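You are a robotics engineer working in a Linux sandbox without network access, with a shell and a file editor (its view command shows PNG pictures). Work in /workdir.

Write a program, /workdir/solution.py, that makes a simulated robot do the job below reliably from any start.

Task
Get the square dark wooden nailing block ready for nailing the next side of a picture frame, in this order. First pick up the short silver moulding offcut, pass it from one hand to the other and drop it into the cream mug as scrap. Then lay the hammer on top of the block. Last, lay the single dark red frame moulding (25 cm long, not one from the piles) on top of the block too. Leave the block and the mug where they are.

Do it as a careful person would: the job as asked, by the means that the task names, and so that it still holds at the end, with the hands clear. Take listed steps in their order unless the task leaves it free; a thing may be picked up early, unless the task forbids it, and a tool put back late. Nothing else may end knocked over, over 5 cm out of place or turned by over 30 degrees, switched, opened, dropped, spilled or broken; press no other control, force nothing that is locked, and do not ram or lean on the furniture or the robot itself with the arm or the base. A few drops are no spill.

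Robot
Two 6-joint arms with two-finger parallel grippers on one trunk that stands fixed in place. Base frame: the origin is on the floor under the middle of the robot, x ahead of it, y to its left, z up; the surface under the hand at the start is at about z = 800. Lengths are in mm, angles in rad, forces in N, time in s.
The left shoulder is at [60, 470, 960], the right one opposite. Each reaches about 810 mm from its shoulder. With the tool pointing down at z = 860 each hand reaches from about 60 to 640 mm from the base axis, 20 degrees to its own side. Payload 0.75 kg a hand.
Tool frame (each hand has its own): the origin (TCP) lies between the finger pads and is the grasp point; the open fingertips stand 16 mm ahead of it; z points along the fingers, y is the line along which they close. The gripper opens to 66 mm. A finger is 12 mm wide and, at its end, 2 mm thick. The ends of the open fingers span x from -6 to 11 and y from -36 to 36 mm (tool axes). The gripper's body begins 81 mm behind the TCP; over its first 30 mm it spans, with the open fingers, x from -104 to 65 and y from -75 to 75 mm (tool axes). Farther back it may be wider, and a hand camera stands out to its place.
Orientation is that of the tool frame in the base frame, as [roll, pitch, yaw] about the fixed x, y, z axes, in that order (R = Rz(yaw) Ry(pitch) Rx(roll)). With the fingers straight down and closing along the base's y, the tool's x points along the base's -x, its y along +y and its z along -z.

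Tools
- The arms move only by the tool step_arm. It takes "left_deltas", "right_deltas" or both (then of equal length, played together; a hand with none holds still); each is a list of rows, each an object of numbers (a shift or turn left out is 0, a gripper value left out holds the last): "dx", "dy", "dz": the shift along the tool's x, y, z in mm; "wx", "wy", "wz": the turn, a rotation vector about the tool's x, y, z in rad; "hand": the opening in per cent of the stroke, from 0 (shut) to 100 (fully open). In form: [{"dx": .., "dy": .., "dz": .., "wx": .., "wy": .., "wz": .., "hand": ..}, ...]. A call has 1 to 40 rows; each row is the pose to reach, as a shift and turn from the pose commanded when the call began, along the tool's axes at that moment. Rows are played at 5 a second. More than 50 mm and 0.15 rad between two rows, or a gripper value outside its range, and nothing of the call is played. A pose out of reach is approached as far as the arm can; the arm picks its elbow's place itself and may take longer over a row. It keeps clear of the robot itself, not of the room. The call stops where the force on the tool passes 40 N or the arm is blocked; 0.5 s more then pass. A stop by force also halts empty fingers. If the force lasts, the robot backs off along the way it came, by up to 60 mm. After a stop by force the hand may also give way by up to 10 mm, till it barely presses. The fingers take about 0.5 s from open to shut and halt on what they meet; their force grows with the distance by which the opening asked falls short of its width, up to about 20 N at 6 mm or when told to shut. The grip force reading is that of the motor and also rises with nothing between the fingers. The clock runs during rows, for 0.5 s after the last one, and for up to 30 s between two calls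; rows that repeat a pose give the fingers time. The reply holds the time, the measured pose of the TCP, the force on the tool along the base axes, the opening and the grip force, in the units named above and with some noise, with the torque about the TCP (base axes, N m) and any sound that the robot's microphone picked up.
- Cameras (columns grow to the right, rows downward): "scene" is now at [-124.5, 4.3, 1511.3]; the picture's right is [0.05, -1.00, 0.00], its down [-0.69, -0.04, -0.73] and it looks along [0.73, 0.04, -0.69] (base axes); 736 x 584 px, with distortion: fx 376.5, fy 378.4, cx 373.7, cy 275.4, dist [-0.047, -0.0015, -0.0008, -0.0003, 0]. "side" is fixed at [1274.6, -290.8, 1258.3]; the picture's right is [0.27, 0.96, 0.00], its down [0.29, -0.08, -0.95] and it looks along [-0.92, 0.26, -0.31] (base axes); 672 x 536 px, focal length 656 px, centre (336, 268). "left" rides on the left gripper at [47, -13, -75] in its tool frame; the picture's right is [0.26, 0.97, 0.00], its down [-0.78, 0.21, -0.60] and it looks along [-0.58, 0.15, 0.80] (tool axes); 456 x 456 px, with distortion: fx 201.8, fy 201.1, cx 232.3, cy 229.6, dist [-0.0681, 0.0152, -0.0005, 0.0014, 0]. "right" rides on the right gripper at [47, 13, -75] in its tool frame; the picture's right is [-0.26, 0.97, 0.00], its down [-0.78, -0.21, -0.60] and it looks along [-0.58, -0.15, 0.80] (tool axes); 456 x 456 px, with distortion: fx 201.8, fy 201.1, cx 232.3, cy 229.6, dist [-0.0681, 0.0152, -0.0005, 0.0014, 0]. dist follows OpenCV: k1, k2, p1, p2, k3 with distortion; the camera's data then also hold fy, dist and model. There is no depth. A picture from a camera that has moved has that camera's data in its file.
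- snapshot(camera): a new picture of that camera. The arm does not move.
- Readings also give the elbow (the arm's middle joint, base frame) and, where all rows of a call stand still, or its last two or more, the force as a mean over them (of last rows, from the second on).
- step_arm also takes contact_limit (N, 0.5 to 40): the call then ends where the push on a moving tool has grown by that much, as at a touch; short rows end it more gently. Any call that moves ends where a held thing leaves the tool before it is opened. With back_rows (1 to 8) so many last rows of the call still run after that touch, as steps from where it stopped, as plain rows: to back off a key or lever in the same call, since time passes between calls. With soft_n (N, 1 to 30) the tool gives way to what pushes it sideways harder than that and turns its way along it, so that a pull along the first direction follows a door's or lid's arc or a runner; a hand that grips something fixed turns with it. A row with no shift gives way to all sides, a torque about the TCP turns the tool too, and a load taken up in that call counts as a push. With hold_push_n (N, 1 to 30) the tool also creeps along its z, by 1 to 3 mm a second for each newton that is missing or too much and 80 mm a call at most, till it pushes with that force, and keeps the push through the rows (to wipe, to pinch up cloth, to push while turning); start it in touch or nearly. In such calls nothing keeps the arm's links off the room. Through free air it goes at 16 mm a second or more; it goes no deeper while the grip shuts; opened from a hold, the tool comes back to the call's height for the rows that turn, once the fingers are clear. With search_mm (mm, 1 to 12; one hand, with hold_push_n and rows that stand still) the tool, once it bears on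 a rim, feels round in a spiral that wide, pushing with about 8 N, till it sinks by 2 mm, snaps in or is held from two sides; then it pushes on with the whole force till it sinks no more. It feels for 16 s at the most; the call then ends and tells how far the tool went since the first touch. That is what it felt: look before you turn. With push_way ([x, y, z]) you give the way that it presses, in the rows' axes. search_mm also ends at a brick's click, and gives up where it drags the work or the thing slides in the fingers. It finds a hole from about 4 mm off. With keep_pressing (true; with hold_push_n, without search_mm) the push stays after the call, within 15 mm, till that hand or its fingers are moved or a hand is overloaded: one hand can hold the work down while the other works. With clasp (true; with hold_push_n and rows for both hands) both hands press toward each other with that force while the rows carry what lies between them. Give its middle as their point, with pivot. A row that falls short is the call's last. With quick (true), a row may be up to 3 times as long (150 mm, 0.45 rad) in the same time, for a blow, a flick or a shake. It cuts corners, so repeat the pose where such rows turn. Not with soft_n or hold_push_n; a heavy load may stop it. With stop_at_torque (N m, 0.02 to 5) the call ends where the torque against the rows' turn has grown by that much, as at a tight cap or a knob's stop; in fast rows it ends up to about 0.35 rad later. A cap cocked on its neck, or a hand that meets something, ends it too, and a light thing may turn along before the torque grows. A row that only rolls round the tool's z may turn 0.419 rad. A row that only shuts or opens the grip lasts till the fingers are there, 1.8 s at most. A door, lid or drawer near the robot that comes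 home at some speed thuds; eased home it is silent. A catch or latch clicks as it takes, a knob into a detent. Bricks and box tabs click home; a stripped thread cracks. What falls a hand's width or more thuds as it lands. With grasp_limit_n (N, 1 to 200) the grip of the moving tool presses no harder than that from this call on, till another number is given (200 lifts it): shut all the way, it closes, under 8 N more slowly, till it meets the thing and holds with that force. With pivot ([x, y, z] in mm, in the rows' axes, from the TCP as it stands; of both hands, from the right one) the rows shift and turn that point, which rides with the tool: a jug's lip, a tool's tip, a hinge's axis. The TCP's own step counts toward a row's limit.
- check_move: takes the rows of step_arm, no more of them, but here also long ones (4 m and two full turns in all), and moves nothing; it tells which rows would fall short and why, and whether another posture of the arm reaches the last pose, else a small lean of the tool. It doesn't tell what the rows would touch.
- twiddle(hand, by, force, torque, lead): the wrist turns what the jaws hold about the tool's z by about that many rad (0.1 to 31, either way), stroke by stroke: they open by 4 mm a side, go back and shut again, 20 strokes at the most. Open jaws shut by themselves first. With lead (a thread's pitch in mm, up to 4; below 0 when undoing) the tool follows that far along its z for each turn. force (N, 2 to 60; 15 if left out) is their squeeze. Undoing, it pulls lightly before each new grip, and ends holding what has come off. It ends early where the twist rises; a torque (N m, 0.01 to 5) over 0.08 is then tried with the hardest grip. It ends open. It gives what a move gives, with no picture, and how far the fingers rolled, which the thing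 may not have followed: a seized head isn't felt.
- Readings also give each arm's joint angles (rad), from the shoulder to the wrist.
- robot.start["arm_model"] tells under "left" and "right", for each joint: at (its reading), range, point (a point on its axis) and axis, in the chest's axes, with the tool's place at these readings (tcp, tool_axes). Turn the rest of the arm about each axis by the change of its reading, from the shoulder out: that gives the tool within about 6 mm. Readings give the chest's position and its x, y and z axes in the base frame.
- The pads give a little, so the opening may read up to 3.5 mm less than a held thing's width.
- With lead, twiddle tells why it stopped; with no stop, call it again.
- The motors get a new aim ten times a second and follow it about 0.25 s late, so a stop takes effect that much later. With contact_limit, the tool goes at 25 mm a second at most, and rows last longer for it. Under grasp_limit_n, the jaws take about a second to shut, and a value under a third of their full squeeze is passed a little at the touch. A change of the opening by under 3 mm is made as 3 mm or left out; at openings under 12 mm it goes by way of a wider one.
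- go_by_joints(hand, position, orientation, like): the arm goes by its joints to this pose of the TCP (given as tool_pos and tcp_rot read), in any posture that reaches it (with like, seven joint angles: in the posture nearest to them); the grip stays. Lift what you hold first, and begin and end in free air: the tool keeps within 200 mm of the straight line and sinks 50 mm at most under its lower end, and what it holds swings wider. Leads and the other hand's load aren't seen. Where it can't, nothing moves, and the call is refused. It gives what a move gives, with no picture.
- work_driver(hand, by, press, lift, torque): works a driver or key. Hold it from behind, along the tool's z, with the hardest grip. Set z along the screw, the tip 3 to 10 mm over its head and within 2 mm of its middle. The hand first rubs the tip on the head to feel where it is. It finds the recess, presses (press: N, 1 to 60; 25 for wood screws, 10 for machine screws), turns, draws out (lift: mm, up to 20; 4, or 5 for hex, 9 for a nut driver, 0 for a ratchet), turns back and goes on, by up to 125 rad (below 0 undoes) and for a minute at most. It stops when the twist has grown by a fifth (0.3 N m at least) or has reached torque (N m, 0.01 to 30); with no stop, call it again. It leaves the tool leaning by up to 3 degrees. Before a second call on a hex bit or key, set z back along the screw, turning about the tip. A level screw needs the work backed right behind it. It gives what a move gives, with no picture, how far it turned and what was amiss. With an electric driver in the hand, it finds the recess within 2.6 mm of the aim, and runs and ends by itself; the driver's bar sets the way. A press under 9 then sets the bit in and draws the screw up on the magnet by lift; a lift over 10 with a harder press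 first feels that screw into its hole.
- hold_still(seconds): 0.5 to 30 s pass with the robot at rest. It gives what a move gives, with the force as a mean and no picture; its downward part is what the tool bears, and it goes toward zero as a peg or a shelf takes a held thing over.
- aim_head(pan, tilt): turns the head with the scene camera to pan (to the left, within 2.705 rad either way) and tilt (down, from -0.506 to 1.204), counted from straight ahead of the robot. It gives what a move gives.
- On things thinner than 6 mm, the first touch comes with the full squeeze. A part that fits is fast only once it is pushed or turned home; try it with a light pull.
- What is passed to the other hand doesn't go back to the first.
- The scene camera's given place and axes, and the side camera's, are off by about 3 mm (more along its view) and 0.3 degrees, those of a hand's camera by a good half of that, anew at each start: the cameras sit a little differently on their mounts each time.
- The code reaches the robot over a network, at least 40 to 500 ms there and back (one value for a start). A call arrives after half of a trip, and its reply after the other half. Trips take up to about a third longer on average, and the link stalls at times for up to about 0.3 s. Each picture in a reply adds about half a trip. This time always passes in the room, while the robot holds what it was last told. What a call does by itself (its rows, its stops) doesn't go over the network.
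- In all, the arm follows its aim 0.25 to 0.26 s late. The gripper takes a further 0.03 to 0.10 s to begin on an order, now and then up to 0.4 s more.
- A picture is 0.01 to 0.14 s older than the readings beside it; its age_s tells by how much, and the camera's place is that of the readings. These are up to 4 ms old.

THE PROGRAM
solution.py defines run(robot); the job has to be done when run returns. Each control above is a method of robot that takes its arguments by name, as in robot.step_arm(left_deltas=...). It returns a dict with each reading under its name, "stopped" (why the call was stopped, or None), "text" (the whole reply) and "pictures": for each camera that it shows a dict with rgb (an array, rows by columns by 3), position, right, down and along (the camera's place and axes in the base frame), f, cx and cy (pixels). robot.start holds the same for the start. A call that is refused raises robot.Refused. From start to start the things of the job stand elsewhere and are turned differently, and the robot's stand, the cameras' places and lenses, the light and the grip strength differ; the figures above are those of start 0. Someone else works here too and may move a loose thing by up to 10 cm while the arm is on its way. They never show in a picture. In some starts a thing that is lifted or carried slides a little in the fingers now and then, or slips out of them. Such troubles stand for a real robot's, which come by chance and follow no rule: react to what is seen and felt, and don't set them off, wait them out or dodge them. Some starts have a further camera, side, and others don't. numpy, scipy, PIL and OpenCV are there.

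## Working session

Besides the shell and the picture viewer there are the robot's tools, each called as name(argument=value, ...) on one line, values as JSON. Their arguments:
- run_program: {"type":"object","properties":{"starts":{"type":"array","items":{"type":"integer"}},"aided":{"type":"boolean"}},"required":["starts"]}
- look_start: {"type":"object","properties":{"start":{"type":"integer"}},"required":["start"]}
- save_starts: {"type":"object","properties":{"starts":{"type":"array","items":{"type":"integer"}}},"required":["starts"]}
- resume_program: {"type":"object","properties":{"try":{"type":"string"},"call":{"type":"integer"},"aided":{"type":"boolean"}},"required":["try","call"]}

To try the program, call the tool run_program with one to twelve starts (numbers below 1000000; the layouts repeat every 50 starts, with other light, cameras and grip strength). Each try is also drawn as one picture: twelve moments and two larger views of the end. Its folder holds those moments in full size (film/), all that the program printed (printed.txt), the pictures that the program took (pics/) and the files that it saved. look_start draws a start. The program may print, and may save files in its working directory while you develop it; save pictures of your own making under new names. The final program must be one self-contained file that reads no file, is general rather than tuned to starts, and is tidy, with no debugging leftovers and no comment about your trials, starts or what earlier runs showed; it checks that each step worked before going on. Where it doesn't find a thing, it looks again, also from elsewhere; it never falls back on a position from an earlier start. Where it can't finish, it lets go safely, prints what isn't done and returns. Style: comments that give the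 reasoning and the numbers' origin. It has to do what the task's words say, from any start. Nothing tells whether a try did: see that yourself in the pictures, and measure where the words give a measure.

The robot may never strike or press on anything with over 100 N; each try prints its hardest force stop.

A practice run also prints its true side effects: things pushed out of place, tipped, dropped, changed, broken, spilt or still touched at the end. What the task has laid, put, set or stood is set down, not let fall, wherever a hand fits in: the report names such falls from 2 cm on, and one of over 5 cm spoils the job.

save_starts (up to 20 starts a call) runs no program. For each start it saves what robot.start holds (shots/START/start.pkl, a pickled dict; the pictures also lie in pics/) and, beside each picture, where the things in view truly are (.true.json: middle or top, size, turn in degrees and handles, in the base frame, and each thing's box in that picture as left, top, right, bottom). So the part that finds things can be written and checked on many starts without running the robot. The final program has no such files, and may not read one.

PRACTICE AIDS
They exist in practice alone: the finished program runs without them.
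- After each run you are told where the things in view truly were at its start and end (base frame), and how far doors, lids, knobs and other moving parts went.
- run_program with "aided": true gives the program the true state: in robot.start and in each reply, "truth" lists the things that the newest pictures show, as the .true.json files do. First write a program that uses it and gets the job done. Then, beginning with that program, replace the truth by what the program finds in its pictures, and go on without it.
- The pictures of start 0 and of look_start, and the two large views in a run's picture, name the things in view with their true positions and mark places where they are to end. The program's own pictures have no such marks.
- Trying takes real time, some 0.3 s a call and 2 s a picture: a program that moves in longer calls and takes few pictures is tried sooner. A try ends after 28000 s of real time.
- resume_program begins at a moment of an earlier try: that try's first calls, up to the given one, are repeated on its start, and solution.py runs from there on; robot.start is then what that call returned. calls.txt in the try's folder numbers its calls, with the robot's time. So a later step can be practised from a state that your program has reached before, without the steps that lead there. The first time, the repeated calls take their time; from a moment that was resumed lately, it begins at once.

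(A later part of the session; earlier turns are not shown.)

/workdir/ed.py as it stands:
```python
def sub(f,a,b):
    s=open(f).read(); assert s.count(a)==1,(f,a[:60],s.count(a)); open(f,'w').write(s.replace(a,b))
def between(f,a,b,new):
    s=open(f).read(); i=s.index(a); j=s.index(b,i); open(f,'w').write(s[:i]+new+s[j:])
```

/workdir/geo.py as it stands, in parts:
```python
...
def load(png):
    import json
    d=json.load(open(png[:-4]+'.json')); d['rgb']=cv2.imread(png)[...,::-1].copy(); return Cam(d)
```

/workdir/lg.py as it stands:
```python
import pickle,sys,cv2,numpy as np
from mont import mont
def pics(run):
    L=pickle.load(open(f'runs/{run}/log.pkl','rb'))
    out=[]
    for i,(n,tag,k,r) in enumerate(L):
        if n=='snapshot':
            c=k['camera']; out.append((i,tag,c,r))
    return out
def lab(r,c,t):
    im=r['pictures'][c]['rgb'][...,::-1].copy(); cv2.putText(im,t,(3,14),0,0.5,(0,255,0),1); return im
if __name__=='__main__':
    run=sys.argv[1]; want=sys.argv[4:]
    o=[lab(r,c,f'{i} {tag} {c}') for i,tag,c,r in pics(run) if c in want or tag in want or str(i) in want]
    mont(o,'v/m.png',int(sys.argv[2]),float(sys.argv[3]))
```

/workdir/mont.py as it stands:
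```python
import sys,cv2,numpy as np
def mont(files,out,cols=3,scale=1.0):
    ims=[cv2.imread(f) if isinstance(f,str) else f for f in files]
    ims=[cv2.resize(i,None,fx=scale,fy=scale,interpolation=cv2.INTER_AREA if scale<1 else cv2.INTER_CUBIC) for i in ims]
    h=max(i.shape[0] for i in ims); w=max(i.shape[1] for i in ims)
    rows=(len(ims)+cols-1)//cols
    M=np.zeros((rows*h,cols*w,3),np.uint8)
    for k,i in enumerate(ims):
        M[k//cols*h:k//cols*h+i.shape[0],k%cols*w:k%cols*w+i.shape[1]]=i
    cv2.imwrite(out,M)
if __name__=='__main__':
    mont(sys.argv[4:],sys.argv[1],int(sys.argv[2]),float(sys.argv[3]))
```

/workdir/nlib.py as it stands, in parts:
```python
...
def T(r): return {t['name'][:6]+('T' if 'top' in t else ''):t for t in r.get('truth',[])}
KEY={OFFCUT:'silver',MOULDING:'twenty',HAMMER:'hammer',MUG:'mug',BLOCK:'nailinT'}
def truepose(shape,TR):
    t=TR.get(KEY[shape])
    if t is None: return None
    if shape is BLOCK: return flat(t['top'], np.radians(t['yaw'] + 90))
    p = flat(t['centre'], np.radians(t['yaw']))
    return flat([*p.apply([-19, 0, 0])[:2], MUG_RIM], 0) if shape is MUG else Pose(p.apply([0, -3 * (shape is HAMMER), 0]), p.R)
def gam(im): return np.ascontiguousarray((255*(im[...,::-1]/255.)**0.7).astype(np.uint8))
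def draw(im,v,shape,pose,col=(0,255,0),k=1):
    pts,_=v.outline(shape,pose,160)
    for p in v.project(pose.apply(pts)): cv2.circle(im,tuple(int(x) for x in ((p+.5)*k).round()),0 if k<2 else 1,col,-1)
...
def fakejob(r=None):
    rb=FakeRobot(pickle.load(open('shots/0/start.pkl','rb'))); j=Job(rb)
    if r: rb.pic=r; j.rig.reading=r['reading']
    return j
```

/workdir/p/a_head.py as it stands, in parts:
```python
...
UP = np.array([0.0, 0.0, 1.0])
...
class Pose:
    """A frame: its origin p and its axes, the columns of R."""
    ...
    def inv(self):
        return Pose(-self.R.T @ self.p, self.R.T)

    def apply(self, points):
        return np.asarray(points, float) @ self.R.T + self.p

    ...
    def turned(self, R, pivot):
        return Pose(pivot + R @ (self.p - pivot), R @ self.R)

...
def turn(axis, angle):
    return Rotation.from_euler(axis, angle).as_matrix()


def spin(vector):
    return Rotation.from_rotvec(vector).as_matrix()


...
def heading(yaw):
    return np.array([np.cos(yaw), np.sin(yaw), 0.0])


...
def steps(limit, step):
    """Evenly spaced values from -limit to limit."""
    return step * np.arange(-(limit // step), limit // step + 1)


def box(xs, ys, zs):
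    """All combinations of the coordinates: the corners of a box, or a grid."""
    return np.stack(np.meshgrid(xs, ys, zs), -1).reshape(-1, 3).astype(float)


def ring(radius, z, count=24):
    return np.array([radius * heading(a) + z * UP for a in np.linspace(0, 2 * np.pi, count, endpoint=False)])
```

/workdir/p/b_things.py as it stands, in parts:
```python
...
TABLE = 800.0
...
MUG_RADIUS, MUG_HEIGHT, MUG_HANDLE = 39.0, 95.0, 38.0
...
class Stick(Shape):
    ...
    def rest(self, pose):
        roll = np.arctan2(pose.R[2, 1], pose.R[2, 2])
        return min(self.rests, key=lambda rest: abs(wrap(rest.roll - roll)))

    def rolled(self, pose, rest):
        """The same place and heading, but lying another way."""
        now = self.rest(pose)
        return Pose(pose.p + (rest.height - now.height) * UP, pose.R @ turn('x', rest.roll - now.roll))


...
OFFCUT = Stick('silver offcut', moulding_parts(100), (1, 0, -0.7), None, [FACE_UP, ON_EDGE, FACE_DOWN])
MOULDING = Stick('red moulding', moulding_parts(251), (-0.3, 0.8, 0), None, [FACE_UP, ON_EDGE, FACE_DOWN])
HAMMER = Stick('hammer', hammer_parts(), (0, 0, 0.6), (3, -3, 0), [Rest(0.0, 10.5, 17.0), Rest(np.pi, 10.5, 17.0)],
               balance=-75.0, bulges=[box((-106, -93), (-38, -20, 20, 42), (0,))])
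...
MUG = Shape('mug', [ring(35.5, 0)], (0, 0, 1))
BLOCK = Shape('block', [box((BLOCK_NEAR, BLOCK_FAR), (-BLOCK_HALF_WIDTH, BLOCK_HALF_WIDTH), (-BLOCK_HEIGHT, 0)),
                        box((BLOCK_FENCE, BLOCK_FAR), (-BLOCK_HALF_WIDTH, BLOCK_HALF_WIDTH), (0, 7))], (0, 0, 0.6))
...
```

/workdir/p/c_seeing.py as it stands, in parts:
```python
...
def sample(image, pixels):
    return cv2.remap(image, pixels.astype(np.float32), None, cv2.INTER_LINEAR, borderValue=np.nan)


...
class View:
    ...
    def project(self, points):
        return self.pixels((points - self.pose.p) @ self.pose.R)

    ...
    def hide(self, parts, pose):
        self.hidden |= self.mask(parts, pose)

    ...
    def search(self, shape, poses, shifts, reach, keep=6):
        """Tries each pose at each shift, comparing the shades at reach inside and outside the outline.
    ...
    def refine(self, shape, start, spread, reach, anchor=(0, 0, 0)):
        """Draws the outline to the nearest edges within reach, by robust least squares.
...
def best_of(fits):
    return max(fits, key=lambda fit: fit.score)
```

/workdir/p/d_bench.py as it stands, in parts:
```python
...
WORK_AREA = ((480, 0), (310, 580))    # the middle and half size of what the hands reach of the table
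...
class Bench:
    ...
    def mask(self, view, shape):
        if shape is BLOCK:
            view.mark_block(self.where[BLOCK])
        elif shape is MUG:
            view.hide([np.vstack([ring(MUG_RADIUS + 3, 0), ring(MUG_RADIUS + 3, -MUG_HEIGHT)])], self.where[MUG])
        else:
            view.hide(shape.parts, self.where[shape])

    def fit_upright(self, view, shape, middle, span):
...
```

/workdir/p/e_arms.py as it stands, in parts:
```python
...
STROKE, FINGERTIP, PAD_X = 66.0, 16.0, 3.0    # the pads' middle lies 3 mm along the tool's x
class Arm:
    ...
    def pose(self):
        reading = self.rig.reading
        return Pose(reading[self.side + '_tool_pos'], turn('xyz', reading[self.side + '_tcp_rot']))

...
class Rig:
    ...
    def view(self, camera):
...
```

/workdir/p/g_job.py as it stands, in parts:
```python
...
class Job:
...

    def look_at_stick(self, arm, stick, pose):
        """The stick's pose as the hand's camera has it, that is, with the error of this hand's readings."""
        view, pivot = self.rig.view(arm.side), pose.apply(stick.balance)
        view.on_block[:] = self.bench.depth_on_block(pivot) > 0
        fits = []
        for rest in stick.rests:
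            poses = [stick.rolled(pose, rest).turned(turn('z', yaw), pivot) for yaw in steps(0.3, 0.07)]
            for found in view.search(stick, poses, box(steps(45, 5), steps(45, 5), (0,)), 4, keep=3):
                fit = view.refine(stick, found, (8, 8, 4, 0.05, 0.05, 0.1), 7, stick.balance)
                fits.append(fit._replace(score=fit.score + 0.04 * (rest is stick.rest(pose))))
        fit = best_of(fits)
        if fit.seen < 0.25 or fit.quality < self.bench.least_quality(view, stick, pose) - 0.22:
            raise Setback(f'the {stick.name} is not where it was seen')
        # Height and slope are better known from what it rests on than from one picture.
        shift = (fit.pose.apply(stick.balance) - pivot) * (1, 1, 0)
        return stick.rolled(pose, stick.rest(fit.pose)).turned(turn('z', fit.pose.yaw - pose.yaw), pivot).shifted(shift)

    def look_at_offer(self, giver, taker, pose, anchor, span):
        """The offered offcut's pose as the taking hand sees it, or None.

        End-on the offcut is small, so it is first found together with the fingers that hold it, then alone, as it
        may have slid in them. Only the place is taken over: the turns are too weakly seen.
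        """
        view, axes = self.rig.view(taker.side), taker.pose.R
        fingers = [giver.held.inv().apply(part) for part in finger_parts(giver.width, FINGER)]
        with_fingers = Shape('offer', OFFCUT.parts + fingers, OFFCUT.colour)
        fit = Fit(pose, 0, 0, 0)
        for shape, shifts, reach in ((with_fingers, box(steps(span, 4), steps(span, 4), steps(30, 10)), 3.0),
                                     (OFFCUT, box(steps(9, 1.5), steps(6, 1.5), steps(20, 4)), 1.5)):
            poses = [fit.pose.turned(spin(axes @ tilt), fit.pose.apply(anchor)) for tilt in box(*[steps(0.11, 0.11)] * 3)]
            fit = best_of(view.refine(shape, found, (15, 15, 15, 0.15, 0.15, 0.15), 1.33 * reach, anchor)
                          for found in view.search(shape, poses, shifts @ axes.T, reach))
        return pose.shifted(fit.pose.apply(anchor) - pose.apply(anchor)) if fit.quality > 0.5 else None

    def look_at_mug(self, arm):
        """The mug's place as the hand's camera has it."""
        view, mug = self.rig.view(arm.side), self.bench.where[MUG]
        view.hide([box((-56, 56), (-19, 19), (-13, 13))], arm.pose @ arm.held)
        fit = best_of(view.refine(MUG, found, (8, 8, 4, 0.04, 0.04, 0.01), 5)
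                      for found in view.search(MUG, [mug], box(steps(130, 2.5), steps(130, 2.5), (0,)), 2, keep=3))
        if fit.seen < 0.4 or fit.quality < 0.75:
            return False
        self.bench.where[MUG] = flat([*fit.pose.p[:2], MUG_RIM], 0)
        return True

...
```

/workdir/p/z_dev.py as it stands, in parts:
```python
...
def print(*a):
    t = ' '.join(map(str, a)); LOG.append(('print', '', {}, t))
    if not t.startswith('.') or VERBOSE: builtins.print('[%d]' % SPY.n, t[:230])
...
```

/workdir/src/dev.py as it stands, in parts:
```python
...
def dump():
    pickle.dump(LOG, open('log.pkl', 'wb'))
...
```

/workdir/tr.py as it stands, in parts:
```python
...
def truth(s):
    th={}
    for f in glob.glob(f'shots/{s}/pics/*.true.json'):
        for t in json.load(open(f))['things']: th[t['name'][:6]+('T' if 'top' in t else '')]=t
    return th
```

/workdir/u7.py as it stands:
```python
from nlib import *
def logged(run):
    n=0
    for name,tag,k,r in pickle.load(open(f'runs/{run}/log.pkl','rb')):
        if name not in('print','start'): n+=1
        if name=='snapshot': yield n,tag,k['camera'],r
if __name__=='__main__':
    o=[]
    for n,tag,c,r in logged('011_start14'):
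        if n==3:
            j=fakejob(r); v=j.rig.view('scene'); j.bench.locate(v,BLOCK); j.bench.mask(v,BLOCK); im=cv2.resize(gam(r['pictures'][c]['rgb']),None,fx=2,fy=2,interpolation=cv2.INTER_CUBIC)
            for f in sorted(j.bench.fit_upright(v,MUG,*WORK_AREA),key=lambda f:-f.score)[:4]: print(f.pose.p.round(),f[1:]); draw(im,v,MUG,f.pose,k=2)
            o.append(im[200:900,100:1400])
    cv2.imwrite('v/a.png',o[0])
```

View /workdir/v/a.png

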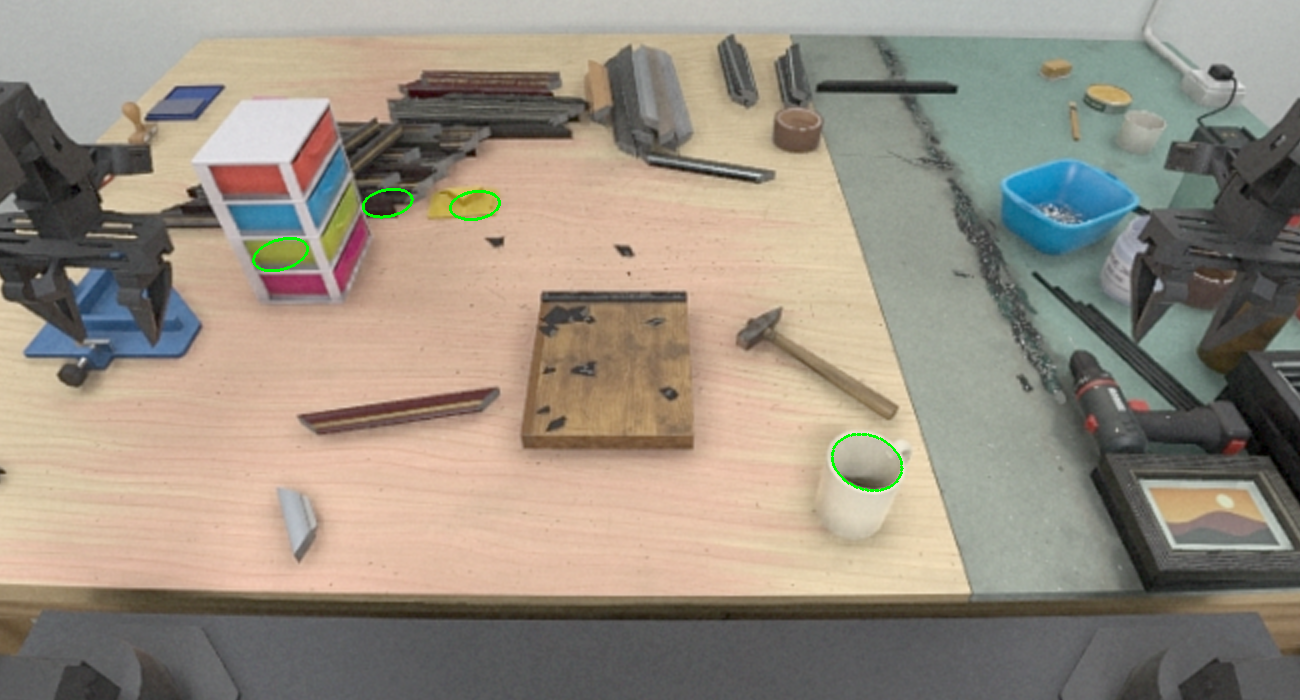

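View /workdir/v/m.png

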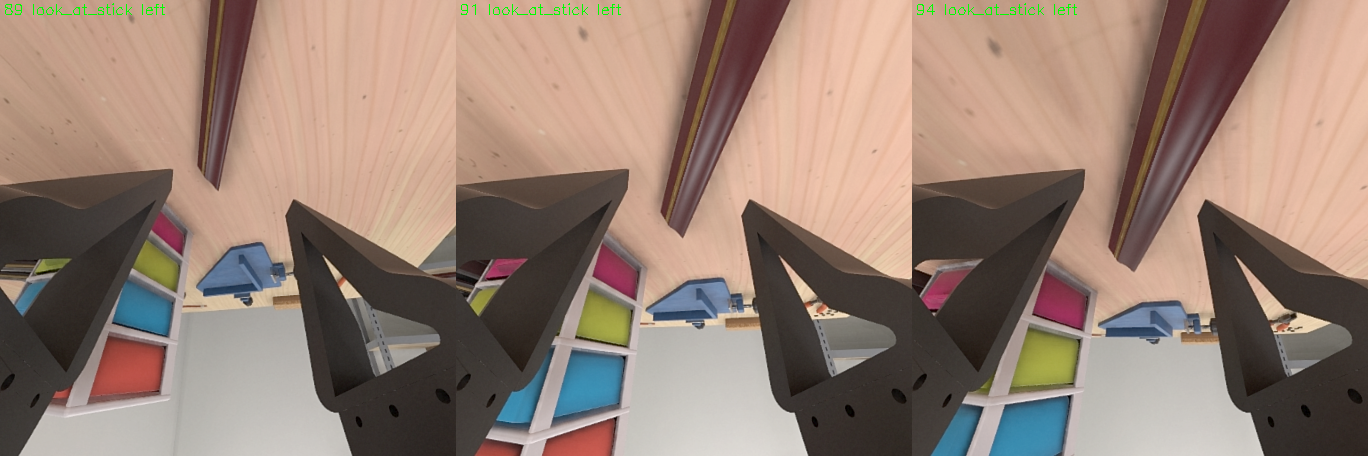

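```bash
cd /workdir
cat > u8.py <<'E'
# replay the close looks of logged picks
from u7 import *
import nlib
Q=[]; _b=nlib.best_of
def bo(f):
    f=_b(f); Q.append(f); return f
nlib.best_of=bo
def sequences(run):
    seq=[]; TR={}
    for n,tag,c,r in logged(run):
        if tag!='look_at_stick' and seq: yield seq,S,TR0; seq=[]
        if tag=='survey': TR0=T(r)
        if tag=='look_at_stick':
            if not seq:
                p=np.array(r['reading'][c+'_tool_pos']); S=min((s for s in (OFFCUT,HAMMER,MOULDING) if KEY[s] in TR0),key=lambda s:np.linalg.norm((truepose(s,TR0).apply(s.balance)-p)[:2]))
            seq.append((n,c,r))
if __name__=='__main__':
  want={'h':HAMMER,'m':MOULDING,'o':OFFCUT}[sys.argv[2]]
  for d in sorted(glob.glob('runs/'+sys.argv[1])):
    if '011_start14' in d: continue
    for seq,S,TR in sequences(d[5:]):
        if S is not want or TR[KEY[S]]['tilt']>5: continue
        j=fakejob(); j.bench.where[BLOCK]=truepose(BLOCK,TR); pose=truepose(S,TR); line=''
        for i,(n,c,r) in enumerate(seq):
            j.rig.robot.pic=r; j.rig.reading=r['reading']; arm=j.rig.arms[c=='right']; t=truepose(S,T(r)) or truepose(S,TR)
            mv=np.linalg.norm(t.p-truepose(S,TR).p)
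            try: pose=j.look_at_stick(arm,S,pose,*([i==0] if len(sys.argv)>3 else []))
            except Setback: line+=' | LOST q%.2f'%Q[-1].quality+(' MOVED%.0f'%mv)*int(mv>3); break
            e=t.inv().apply(pose.apply(S.balance))-S.balance
            line+=' | %3.0f %3.0f q%.2f'%(*e[:2],Q[-1].quality)+' ROLL'*(S.rest(pose) is not S.rests[0])+(' MOVED%.0f'%mv)*int(mv>3)
        print(d[5:].replace('_start','/'),seq[0][0],line,flush=True)
E
python u8.py '01[01]*' m
```

```text
010/1 90  |  -1  11 q1.00 |  -2   7 q1.00 |  -5   4 q1.00 |  -6   3 q1.00
010/15 146  |  -2  10 q0.99 |  -2   6 q1.00 |   7   3 q0.98 |   7   3 q0.97
010/17 105  | -16  -1 q1.00 | -11  -2 q0.99 |  -6  -1 q0.99 |  -4  -1 q0.97
010/2 95  |  -2   4 q1.00 |  -1   3 q0.98 |   2   3 q1.00 |   4   3 q1.00
010/3 116  |   7   7 q1.00 |   7   5 q1.00 |  22   4 q1.00 |  19   5 q0.98
010/5 97  |   0 -12 q1.00 |  -8 -11 q1.00 | -11  -9 q1.00 | -18  -9 q1.00
010/5 118  |  34  -0 q0.99 |  21   1 q1.00 |  24   1 q1.00 |  31   2 q1.00
011/10 94  |  -8  -6 q1.00 | -19  -4 q1.00 |  -8  -3 q1.00 | -10  -3 q0.96
011/12 106  |  15   2 q0.98 |  67   5 q0.75
011/12 114  |  10  -1 q0.97 ROLL |   4  -2 q1.00 ROLL
011/12 122  |  16   2 q0.93 |   5   2 q0.94 |  11   3 q1.00 |  24   2 q1.00
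011/13 89  |  -8  13 q1.00 | -10   9 q1.00 | -45  -1 q0.90 ROLL
011/13 100  | -12  12 q1.00 | -16   7 q1.00 | -44  -2 q0.90 ROLL
011/13 111  | -15  14 q0.99 |  -8   9 q1.00 | -44  -1 q0.90 ROLL
011/13 124  | -11  14 q1.00 | -24   7 q0.99 | -47  -0 q0.90 ROLL
011/13 137  | -11  14 q1.00 | -12   9 q1.00 | -47  -1 q0.90 ROLL
011/13 148  | -11  14 q1.00 | -12   9 q1.00 | -49  -1 q0.89 ROLL
011/16 105  |   5  -0 q1.00 |   3  -0 q1.00 |  -3   0 q1.00 |  -7   0 q1.00
011/6 104  |  -4   4 q1.00 |  -8   2 q1.00 | -10  -0 q1.00
011/6 114  |  -4   5 q1.00 |  -5   2 q1.00 | -12  -1 q1.00 |  -4  -1 q1.00
011/7 95  |   9   6 q1.00 |   6   4 q1.00 |   2   3 q1.00 |   0   2 q1.00
011/9 126  |  10  12 q0.99 |  21   5 q0.92 |  16   5 q1.00 |  16   2 q0.99
```

```bash
cd /workdir && python - <<'E'
from ed import *
f='p/g_job.py'
between(f,'''        fits = []
        for rest in stick.rests:
            poses = [stick.rolled''','''        if fit.seen < 0.25''','''        fits = []
        for rest in stick.rests:
            # The hand leans by some degrees from its reading, which shows as a slope of the stick.
            poses = [stick.rolled(pose, rest).turned(turn('z', yaw) @ spin(slope * across), pivot)
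                     for yaw in steps(0.3, 0.07) for slope in steps(0.08, 0.08)]
            for found in view.search(stick, poses, box(steps(45, 5), steps(45, 5), (0,)), 4, keep=5):
                fit = view.refine(stick, found, (8, 8, 4, 0.05, 0.05, 0.1), 7, stick.balance)
                # Long edges fit as well anywhere along their length, so the nearer of two like fits is taken.
                doubt = 0.002 * np.linalg.norm(fit.pose.apply(stick.balance) - pivot) + 0.1 * (rest is not stick.rest(pose))
                fits.append(fit._replace(score=fit.score - doubt))
        fit = best_of(fits)
''')
sub(f,'''        view, pivot = self.rig.view(arm.side), pose.apply(stick.balance)
''','''        view, pivot, across = self.rig.view(arm.side), pose.apply(stick.balance), heading(pose.yaw + np.pi / 2)
''')
E
time python u8.py '01[01]*' m
```

```text
010/1 90  |  -7  11 q1.00 |  -9   7 q1.00 | -13   4 q1.00 |  -7   3 q1.00
010/15 146  |   1   9 q0.98 |  -7   7 q1.00 |  -9   5 q0.99 |   1   4 q0.99
010/17 105  |  -7  -1 q1.00 |  -6  -2 q0.99 |  -4  -2 q0.99 |   1  -2 q0.97
010/2 95  |   3   4 q1.00 |   6   3 q0.98 |   3   3 q1.00 |   4   3 q1.00
010/3 116  |  10   7 q1.00 |  16   5 q1.00 |  23   4 q1.00 |  24   3 q0.99
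010/5 97  |  -5 -12 q1.00 | -13 -12 q1.00 | -25 -10 q1.00 | -35 -10 q0.98
010/5 118  |  11  -1 q0.99 |  14   1 q1.00 |  11   0 q1.00 |  16   1 q1.00
011/10 94  |  -2  -6 q1.00 |  -6  -4 q1.00 |  -4  -3 q0.99 |   4  -3 q0.98
011/12 106  |  15   2 q0.98 |  18   2 q0.93
011/12 114  |   5   2 q0.93 |  21   3 q0.88
011/12 122  |   5   2 q0.91 |  17   2 q0.95 |  16   3 q1.00 |  24   2 q1.00
011/13 89  | -21  13 q1.00 | -24   8 q1.00 | -10   7 q1.00
011/13 100  | -20  12 q1.00 | -23   7 q1.00 | -18   5 q1.00
011/13 111  | -19  14 q1.00 | -30   7 q0.99 | -27   5 q0.97
011/13 124  | -19  13 q1.00 | -31   7 q0.98 | -12   7 q1.00
011/13 137  | -11  14 q1.00 | -25   8 q1.00 | -21   6 q0.98
011/13 148  | -18  13 q1.00 | -22   8 q1.00 | -18   6 q0.99
011/16 105  |  -4  -0 q1.00 |  -9  -0 q1.00 | -13  -0 q1.00 |  -9   0 q1.00
011/6 104  |  -4   4 q1.00 |  -8   2 q1.00 | -10  -0 q1.00
011/6 114  |  -4   5 q1.00 |  -5   2 q1.00 | -12  -1 q1.00 |  -4  -1 q1.00
011/7 95  |   3   6 q1.00 |  -1   4 q1.00 |  -4   3 q1.00 |  -8   2 q1.00
011/9 126  |  -4  14 q1.00 |  12   6 q0.98 |  11   5 q0.99 |  12   3 q1.00
real	0m21.738s
user	0m21.183s
sys	0m0.212s
```

save_starts(starts=[50,51,52,53,54,55,56,57,58,59,60,61,62,63,64,65,66,67,68,69])

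```text
shots/50: start.pkl, pics/000_scene.true.json, pics/000_right.true.json, pics/000_left.true.json, pics/000_side.true.json
shots/51: start.pkl, pics/000_scene.true.json, pics/000_right.true.json, pics/000_left.true.json, pics/000_side.true.json
shots/52: start.pkl, pics/000_scene.true.json, pics/000_right.true.json, pics/000_left.true.json, pics/000_side.true.json
shots/53: start.pkl, pics/000_scene.true.json, pics/000_right.true.json, pics/000_left.true.json, pics/000_side.true.json
shots/54: start.pkl, pics/000_scene.true.json, pics/000_right.true.json, pics/000_left.true.json, pics/000_side.true.json
shots/55: start.pkl, pics/000_scene.true.json, pics/000_right.true.json, pics/000_left.true.json, pics/000_side.true.json
shots/56: start.pkl, pics/000_scene.true.json, pics/000_right.true.json, pics/000_left.true.json, pics/000_side.true.json
shots/57: start.pkl, pics/000_scene.true.json, pics/000_right.true.json, pics/000_left.true.json, pics/000_side.true.json
shots/58: start.pkl, pics/000_scene.true.json, pics/000_right.true.json, pics/000_left.true.json, pics/000_side.true.json
shots/59: start.pkl, pics/000_scene.true.json, pics/000_right.true.json, pics/000_left.true.json, pics/000_side.true.json
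shots/60: start.pkl, pics/000_scene.true.json, pics/000_right.true.json, pics/000_left.true.json, pics/000_side.true.json
shots/61: start.pkl, pics/000_scene.true.json, pics/000_right.true.json, pics/000_left.true.json, pics/000_side.true.json
shots/62: start.pkl, pics/000_scene.true.json, pics/000_right.true.json, pics/000_left.true.json, pics/000_side.true.json
shots/63: start.pkl, pics/000_scene.true.json, pics/000_right.true.json, pics/000_left.true.json, pics/000_side.true.json
shots/64: start.pkl, pics/000_scene.true.json, pics/000_right.true.json, pics/000_left.true.json, pics/000_side.true.json
shots/65: start.pkl, pics/000_scene.true.json, pics/000_right.true.json, pics/000_left.true.json, pics/000_side.true.json
shots/66: start.pkl, pics/000_scene.true.json, pics/000_right.true.json, pics/000_left.true.json, pics/000_side.true.json
shots/67: start.pkl, pics/000_scene.true.json, pics/000_right.true.json, pics/000_left.true.json, pics/000_side.true.json
shots/68: start.pkl, pics/000_scene.true.json, pics/000_right.true.json, pics/000_left.true.json, pics/000_side.true.json
shots/69: start.pkl, pics/000_scene.true.json, pics/000_right.true.json, pics/000_left.true.json, pics/000_side.true.json
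```

save_starts(starts=[70,71,72,73,74,75,76,77,78,79,80,81,82,83,84,85,86,87,88,89])

```text
shots/70: start.pkl, pics/000_scene.true.json, pics/000_right.true.json, pics/000_left.true.json, pics/000_side.true.json
shots/71: start.pkl, pics/000_scene.true.json, pics/000_right.true.json, pics/000_left.true.json, pics/000_side.true.json
shots/72: start.pkl, pics/000_scene.true.json, pics/000_right.true.json, pics/000_left.true.json, pics/000_side.true.json
shots/73: start.pkl, pics/000_scene.true.json, pics/000_right.true.json, pics/000_left.true.json, pics/000_side.true.json
shots/74: start.pkl, pics/000_scene.true.json, pics/000_right.true.json, pics/000_left.true.json, pics/000_side.true.json
shots/75: start.pkl, pics/000_scene.true.json, pics/000_right.true.json, pics/000_left.true.json, pics/000_side.true.json
shots/76: start.pkl, pics/000_scene.true.json, pics/000_right.true.json, pics/000_left.true.json, pics/000_side.true.json
shots/77: start.pkl, pics/000_scene.true.json, pics/000_right.true.json, pics/000_left.true.json, pics/000_side.true.json
shots/78: start.pkl, pics/000_scene.true.json, pics/000_right.true.json, pics/000_left.true.json, pics/000_side.true.json
shots/79: start.pkl, pics/000_scene.true.json, pics/000_right.true.json, pics/000_left.true.json, pics/000_side.true.json
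shots/80: start.pkl, pics/000_scene.true.json, pics/000_right.true.json, pics/000_left.true.json, pics/000_side.true.json
shots/81: start.pkl, pics/000_scene.true.json, pics/000_right.true.json, pics/000_left.true.json, pics/000_side.true.json
shots/82: start.pkl, pics/000_scene.true.json, pics/000_right.true.json, pics/000_left.true.json, pics/000_side.true.json
shots/83: start.pkl, pics/000_scene.true.json, pics/000_right.true.json, pics/000_left.true.json, pics/000_side.true.json
shots/84: start.pkl, pics/000_scene.true.json, pics/000_right.true.json, pics/000_left.true.json, pics/000_side.true.json
shots/85: start.pkl, pics/000_scene.true.json, pics/000_right.true.json, pics/000_left.true.json, pics/000_side.true.json
shots/86: start.pkl, pics/000_scene.true.json, pics/000_right.true.json, pics/000_left.true.json, pics/000_side.true.json
shots/87: start.pkl, pics/000_scene.true.json, pics/000_right.true.json, pics/000_left.true.json, pics/000_side.true.json
shots/88: start.pkl, pics/000_scene.true.json, pics/000_right.true.json, pics/000_left.true.json, pics/000_side.true.json
shots/89: start.pkl, pics/000_scene.true.json, pics/000_right.true.json, pics/000_left.true.json, pics/000_side.true.json
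```

```bash
cd /workdir && cat tr.py; ls shots/50 shots/50/pics; du -sh shots runs; df -h . | tail -1
```

```text
import json,glob
def truth(s):
    th={}
    for f in glob.glob(f'shots/{s}/pics/*.true.json'):
        for t in json.load(open(f))['things']: th[t['name'][:6]+('T' if 'top' in t else '')]=t
    return th
shots/50:
pics
start.pkl

shots/50/pics:
000_left.json
000_left.png
000_left.true.json
000_right.json
000_right.png
000_right.true.json
000_scene.json
000_scene.png
000_scene.true.json
000_side.json
000_side.png
000_side.true.json
412M	shots
2.0G	runs
/dev/vda        252G  3.9G   78G   5% /
```

```bash
cd /workdir && cat > u9.py <<'E'
# mug candidates with colour features, on saved starts (scene picture) and logged surveys
from u7 import *
from tr import truth
def cases():
    for s in list(range(40))+list(range(50,90)):
        r=pickle.load(open(f'shots/{s}/start.pkl','rb')); r['reading']=r; yield str(s),r,truth(s)
    for d in sorted(glob.glob('runs/01*')):
        S=[(n,r) for n,tag,c,r in logged(d[5:]) if tag=='survey']
        for n,r in (S[0],S[-1]): yield d[5:]+':%d'%n,r,T(r)
if __name__=='__main__':
  rows=[]
  for name,r,TR in cases():
    j=fakejob(r); v=j.rig.view('scene'); t=truepose(MUG,TR)
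    j.bench.where[BLOCK]=truepose(BLOCK,TR); j.bench.mask(v,BLOCK)
    def shade(p): return np.nanmedian(sample(v.log,v.project(p)[None])[0],axis=0)
    pts=box(steps(150,10)+400,steps(350,10),(TABLE,)); px=v.project(pts).round().astype(int); ok=~v.hidden[np.clip(px[:,1],0,583),np.clip(px[:,0],0,735)]
    table=shade(pts[ok])
    for f in j.bench.fit_upright(v,MUG,*WORK_AREA):
        if f.quality<.75 or f.seen<.4: continue
        az=np.arctan2(*(v.pose.p-f.pose.p)[1::-1])
        wall=np.array([MUG_RADIUS*heading(az+a)-z*UP for a in steps(.9,.3) for z in range(10,80,10)])
        mouth=np.vstack([ring(q,0) for q in (8,16,24)])
        W=sample(v.log,v.project(f.pose.p+wall)[None])[0]
        rows.append((name,np.linalg.norm(f.pose.p-t.p)<20,f.quality,f.score,f.pose.p,shade(f.pose.p+mouth)-table,shade(f.pose.p+ring(37.5,0))-table,shade(f.pose.p+wall)-table,np.abs(W-np.median(W,0)).max(1).mean()))
  pickle.dump(rows,open('v/mugrows.pkl','wb'))
E
python u9.py && python - <<'E'
import pickle,numpy as np
np.set_printoptions(precision=2,suppress=True,linewidth=200)
R=pickle.load(open('/workdir/v/mugrows.pkl','rb'))
def feats(r):
    m,g,w=r[5],r[6],r[7]
    return [r[2],r[3],m.mean(),m[0]-m[2],m[1]-(m[0]+m[2])/2,g.mean(),g[0]-g[2],w.mean(),w[0]-w[2],w[1]-(w[0]+w[2])/2,r[8],(m-w)[0]-(m-w)[2]]
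print('q score mouthL mouthRB mouthG rimL rimRB wallL wallRB wallG wallvar m-wRB')
for k in (True,False):
    F=np.array([feats(r) for r in R if r[1]==k]); print(k,len(F)); print(np.percentile(F,[0,2,50,98,100],axis=0))
names={r[0] for r in R}; print(len(names),'no true:',sorted(names-{r[0] for r in R if r[1]}))
print('false wins',[n for n in names if not max((r for r in R if r[0]==n),key=lambda r:r[3])[1]])
E
```

```text
q score mouthL mouthRB mouthG rimL rimRB wallL wallRB wallG wallvar m-wRB
True 108
[[ 0.79  0.99 -0.7  -0.31 -0.03 -0.14 -0.28 -0.34 -0.23 -0.04  0.04 -0.23]
 [ 0.98  1.18 -0.55 -0.27 -0.02 -0.07 -0.27 -0.3  -0.22 -0.02  0.05 -0.1 ]
 [ 1.    1.24 -0.27 -0.13  0.08  0.07 -0.22 -0.08 -0.14  0.07  0.07  0.01]
 [ 1.    1.25 -0.13  0.09  0.1   0.2  -0.03  0.07  0.13  0.09  0.12  0.07]
 [ 1.    1.26 -0.06  0.16  0.1   0.25 -0.02  0.08  0.16  0.09  0.13  0.14]]
False 297
[[ 0.75  0.74 -1.82 -1.11 -0.97 -1.43 -1.69 -1.47 -1.84 -0.77  0.02 -1.13]
 [ 0.76  0.77 -1.76 -0.78 -0.88 -1.23 -0.76 -1.15 -0.41 -0.67  0.03 -0.39]
 [ 0.84  0.99 -0.84  0.05  0.04 -0.42 -0.02 -0.11  0.    0.    0.1   0.1 ]
 [ 0.98  1.17 -0.28  0.85  0.57 -0.04  0.54  0.13  0.31  0.09  0.54  0.8 ]
 [ 1.    1.21 -0.07  1.03  0.59  0.    0.58  0.21  0.45  0.48  0.56  0.95]]
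108 no true: ['37', '87']
false wins ['87', '011_start9:161', '011_start14:3', '37']
```

```bash
cd /workdir && python - <<'E'
import pickle,numpy as np
np.set_printoptions(precision=2,suppress=True,linewidth=200)
R=pickle.load(open('/workdir/v/mugrows.pkl','rb'))
def feats(r):
    m,g,w=r[5],r[6],r[7]
    return [r[3],(m-g).min(),np.ptp(m-g),(w-g).min(),(w-g).max(),np.ptp(w-g),g.min(),g[2],g[2]-g[0]]
print('score m-g.min ptp | w-g min max ptp | rim min, rim blue, rim B-R')
F=np.array([feats(r) for r in R if r[1]]); print(np.percentile(F,[0,2,50,98,100],axis=0))
for name,gate in (('a',lambda f:f[1]>-1 and f[2]<.35 and f[3]>-.55 and f[4]<.15 and f[5]<.35),('b',lambda f:f[7]>0 and f[1]>-1 and f[2]<.4),('c',lambda f:f[7]>-0.1 and f[1]>-1 and f[2]<.4)):
    P=[r for r in R if not r[1] and gate(feats(r))]; print(name,'true pass',sum(gate(f) for f in F),len(F),'false pass',len(P))
    for r in sorted(P,key=lambda r:-r[3])[:4]: print('  ',r[0],r[4].round(),np.array(feats(r)))
E
```

```text
score m-g.min ptp | w-g min max ptp | rim min, rim blue, rim B-R
[[ 0.99 -0.63  0.01 -0.48 -0.33  0.01 -0.23 -0.09  0.02]
 [ 1.18 -0.62  0.02 -0.37 -0.3   0.01 -0.17 -0.05  0.03]
 [ 1.24 -0.39  0.08 -0.2  -0.12  0.08 -0.05  0.17  0.22]
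 [ 1.25 -0.26  0.21 -0.05  0.02  0.18  0.08  0.28  0.27]
 [ 1.26 -0.22  0.24  0.    0.11  0.2   0.1   0.34  0.28]]
a true pass 108 108 false pass 31
   24 [ 392. -574.  895.] [ 1.12 -0.47  0.08  0.08  0.12  0.04 -1.34 -0.97  0.37]
   51 [ 349. -566.  895.] [ 1.09 -0.46  0.05  0.02  0.05  0.03 -1.24 -0.87  0.37]
   89 [ 447. -191.  895.] [ 1.07 -0.79  0.2   0.14  0.15  0.01 -0.13 -0.11  0.01]
   50 [ 345. -517.  895.] [ 1.06 -0.62  0.05  0.05  0.06  0.01 -1.18 -0.9   0.29]
b true pass 104 108 false pass 1
   83 [ 472. -147.  895.] [ 0.93 -0.69  0.16  0.03  0.11  0.08 -0.11  0.    0.12]
c true pass 108 108 false pass 12
   81 [ 389. -164.  895.] [ 1.02 -0.69  0.04  0.18  0.28  0.1  -0.08 -0.08 -0.01]
   4 [ 464. -217.  895.] [ 1.01 -0.82  0.14  0.03  0.05  0.02 -0.12 -0.07  0.04]
   34 [ 437. -197.  895.] [ 1.   -0.68  0.05  0.04  0.24  0.2  -0.07 -0.07 -0.04]
   011_start10:3 [ 528. -216.  895.] [ 1.   -0.64  0.2   0.11  0.12  0.01 -0.11 -0.05  0.06]
```

```bash
cd /workdir && python - <<'E'
from ed import *
f='p/g_job.py'
sub(f,'''    def look_at_mug(self, arm):
        """The mug's place as the hand's camera has it."""
        view, mug = self.rig.view(arm.side), self.bench.where[MUG]
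        view.hide([box((-56, 56), (-19, 19), (-13, 13))], arm.pose @ arm.held)
''','''    def look_at_load(self, arm):
        """Corrects the offcut's pose in the hand, where it can only have slid and swung; returns the view."""
        view, pads = self.rig.view(arm.side), np.array([PAD_X, 0, FINGERTIP / 2])
        view.pose = arm.pose.inv() @ view.pose    # for the fit, the tool's frame is the base
        poses = [arm.held.turned(turn('y', swing), pads) for swing in steps(0.7, 0.05)]
        fit = best_of(view.refine(OFFCUT, found, (4, 1, 4, 0.03, 0.1, 0.03), 3, found.inv().apply(pads))
                      for found in view.search(OFFCUT, poses, box(steps(12, 2), (0,), steps(16, 4)), 1.5, keep=8))
        if fit.seen > 0.3 and fit.quality > 0.6:
            arm.held = fit.pose
        view.pose = arm.pose @ view.pose
        return view

    def look_at_mug(self, arm):
        """The mug's place as the hand's camera has it."""
        view, mug = self.look_at_load(arm), self.bench.where[MUG]
        view.hide([box((-54, 54), (-18, 18), (-12, 12))], arm.pose @ arm.held)
''')
E
cat > u10.py <<'E'
# in-hand fits on logged pictures
from u7 import *
import nlib
Q=[]; _b=nlib.best_of
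def bo(f):
    f=_b(f); Q.append(f); return f
nlib.best_of=bo
o=[]
for d in sorted(glob.glob('runs/'+sys.argv[1])):
    held=None; last=None
    for n,tag,c,r in logged(d[5:]):
        if c!='right' or tag not in('inhand','look_at_mug') or (tag=='inhand' and last!='look_at_offer'):
            last=tag; continue
        last=tag
        j=fakejob(r); arm=j.rig.arms[1]; TR=T(r); t=truepose(OFFCUT,TR); t0=time.process_time()
        if tag=='inhand':
            # nominal pose in the taker: lip side by the true heading
            ahead=np.sign(t.R[:,0]@arm.pose.R[:,2]); best=None
            x=np.array([0,0,ahead]); y=arm.pose.R.T@t.R[:,1]; y=np.array([np.sign(y[0]),0,0]); R=np.c_[x,y,np.cross(x,y)]
            held=Pose(np.array([PAD_X,0,0])-R@np.array([-ahead*26,-4,0]),R)
        arm.held=held; v=j.look_at_load(arm); f=Q[-1]
        lead=np.sign(held.R[2,0]); e=arm.held.apply([50*lead,0,0]); line='%s %d q%.2f/%.1f end %s swing %.0f'%(d[5:].replace('_start','/'),n,f.quality,f.seen,e.round(),np.degrees(np.arctan2(*(lead*arm.held.R[[0,2],0]))))
        im=gam(r['pictures'][c]['rgb']); draw(im,v,OFFCUT,arm.pose@held,(0,0,255)); draw(im,v,OFFCUT,arm.pose@arm.held)
        if tag=='look_at_mug' and KEY[MUG] in TR:
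            m=truepose(MUG,TR); j.bench.where[MUG]=m; ok=j.look_at_mug(arm); draw(im,v,MUG,j.bench.where[MUG],(255,0,0))
            line+=' mug %s q%.2f/%.1f relerr %s'%(ok,Q[-1].quality,Q[-1].seen,(((arm.pose@arm.held).p-j.bench.where[MUG].p)-(t.p-m.p)).round())
        held=arm.held
        print(line,'%.1fs'%(time.process_time()-t0)); cv2.putText(im,line[:12],(100,54),0,0.5,(0,255,0),1); o.append(im[40:290,100:360])
mont(o[:40],'v/m.png',8,0.95)
E
python u10.py '01[01]*'
```

```text
010/1 36 q0.96/0.4 end [-5. -2. 72.] swing -5 0.1s
010/1 40 q0.76/0.4 end [-3. -3. 76.] swing -2 mug True q1.00/0.6 relerr [-0. -0. -1.] 0.3s
010/15 48 q0.98/0.4 end [13. -2. 73.] swing 2 0.1s
010/15 52 q0.69/0.4 end [14. -2. 74.] swing 4 mug True q1.00/0.7 relerr [-4.  5. -0.] 0.2s
010/15 54 q0.68/0.4 end [13. -3. 75.] swing 4 mug True q1.00/0.7 relerr [-2.  6.  0.] 0.2s
010/17 41 q0.93/0.4 end [10. -0. 75.] swing -1 0.1s
010/17 45 q0.73/0.4 end [11. -1. 75.] swing 0 mug True q1.00/0.6 relerr [-5.  6. -3.] 0.2s
010/2 39 q1.00/0.4 end [ 7.  1. 70.] swing 5 0.1s
010/2 43 q0.82/0.5 end [ 8. -0. 72.] swing 5 mug True q0.95/0.7 relerr [ 2. -3. -4.] 0.2s
010/3 41 q0.68/0.5 end [-25.  -0.  72.] swing -30 0.1s
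010/3 45 q0.67/0.4 end [14. -0. 77.] swing 3 mug True q1.00/0.6 relerr [ 7. -6. 14.] 0.2s
010/3 47 q0.68/0.4 end [-10.  -0.  54.] swing -23 mug True q1.00/0.4 relerr [ 8. -4. 15.] 0.2s
010/5 37 q0.91/0.4 end [ 4.  2. 75.] swing -5 0.1s
010/5 41 q0.53/0.4 end [ 4.  2. 75.] swing -5 mug True q1.00/0.7 relerr [-3.  3.  1.] 0.2s
011/10 39 q0.97/0.4 end [ 6. -1. 77.] swing -2 0.1s
011/10 43 q0.60/0.4 end [-18.  -2.  52.] swing -28 mug False q1.00/0.2 relerr [ 5. -2. 18.] 0.2s
011/10 46 q0.65/0.4 end [-19.  -2.  50.] swing -29 mug False q1.00/0.4 relerr [ 4. -2. 21.] 0.2s
011/12 53 q0.85/0.4 end [ 5. -0. 78.] swing -1 0.1s
011/12 57 q0.70/0.4 end [ 6. -1. 80.] swing 2 mug True q1.00/0.7 relerr [-4.  5. -6.] 0.2s
011/13 39 q0.99/0.4 end [ 2. -1. 77.] swing -4 0.1s
011/13 43 q0.65/0.3 end [-15.  -2.  58.] swing -23 mug True q0.97/0.6 relerr [-3. -0. 14.] 0.2s
011/16 46 q0.95/0.4 end [ 9.  1. 80.] swing 2 0.1s
011/16 50 q0.50/0.3 end [ 9.  1. 80.] swing 2 mug True q1.00/0.6 relerr [ 1. -1. -5.] 0.2s
011/6 40 q1.00/0.5 end [ 2. -1. 75.] swing 1 0.1s
011/6 44 q0.82/0.5 end [ 3. -1. 79.] swing 4 mug True q1.00/0.7 relerr [  5.   6. -10.] 0.2s
011/6 46 q0.83/0.5 end [ 3. -1. 77.] swing 3 mug True q0.98/0.7 relerr [ 6.  6. -8.] 0.2s
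011/7 36 q0.78/0.7 end [-22.   2.  87.] swing -32 0.1s
011/7 40 q0.45/0.4 end [-22.   2.  87.] swing -32 mug True q1.00/0.4 relerr [  2.   1. -12.] 0.2s
011/7 44 q0.51/0.5 end [-22.   2.  87.] swing -32 mug False q1.00/0.3 relerr [ -2.   9. -11.] 0.2s
011/9 42 q0.96/0.6 end [18. -0. 68.] swing 7 0.1s
011/9 46 q0.76/0.6 end [18. -0. 69.] swing 8 mug False q1.00/0.4 relerr [-5.  3.  1.] 0.2s
011/9 55 q0.83/0.5 end [20. -1. 70.] swing 12 mug False q1.00/0.4 relerr [-2.  3. -3.] 0.2s
011/9 66 q0.87/0.7 end [34. -3. 84.] swing 21 mug False q1.00/0.4 relerr [-2.  4. -3.] 0.2s
011/9 68 q0.85/0.7 end [34. -3. 84.] swing 21 mug True q1.00/0.4 relerr [ 3. -4. -4.] 0.2s
```

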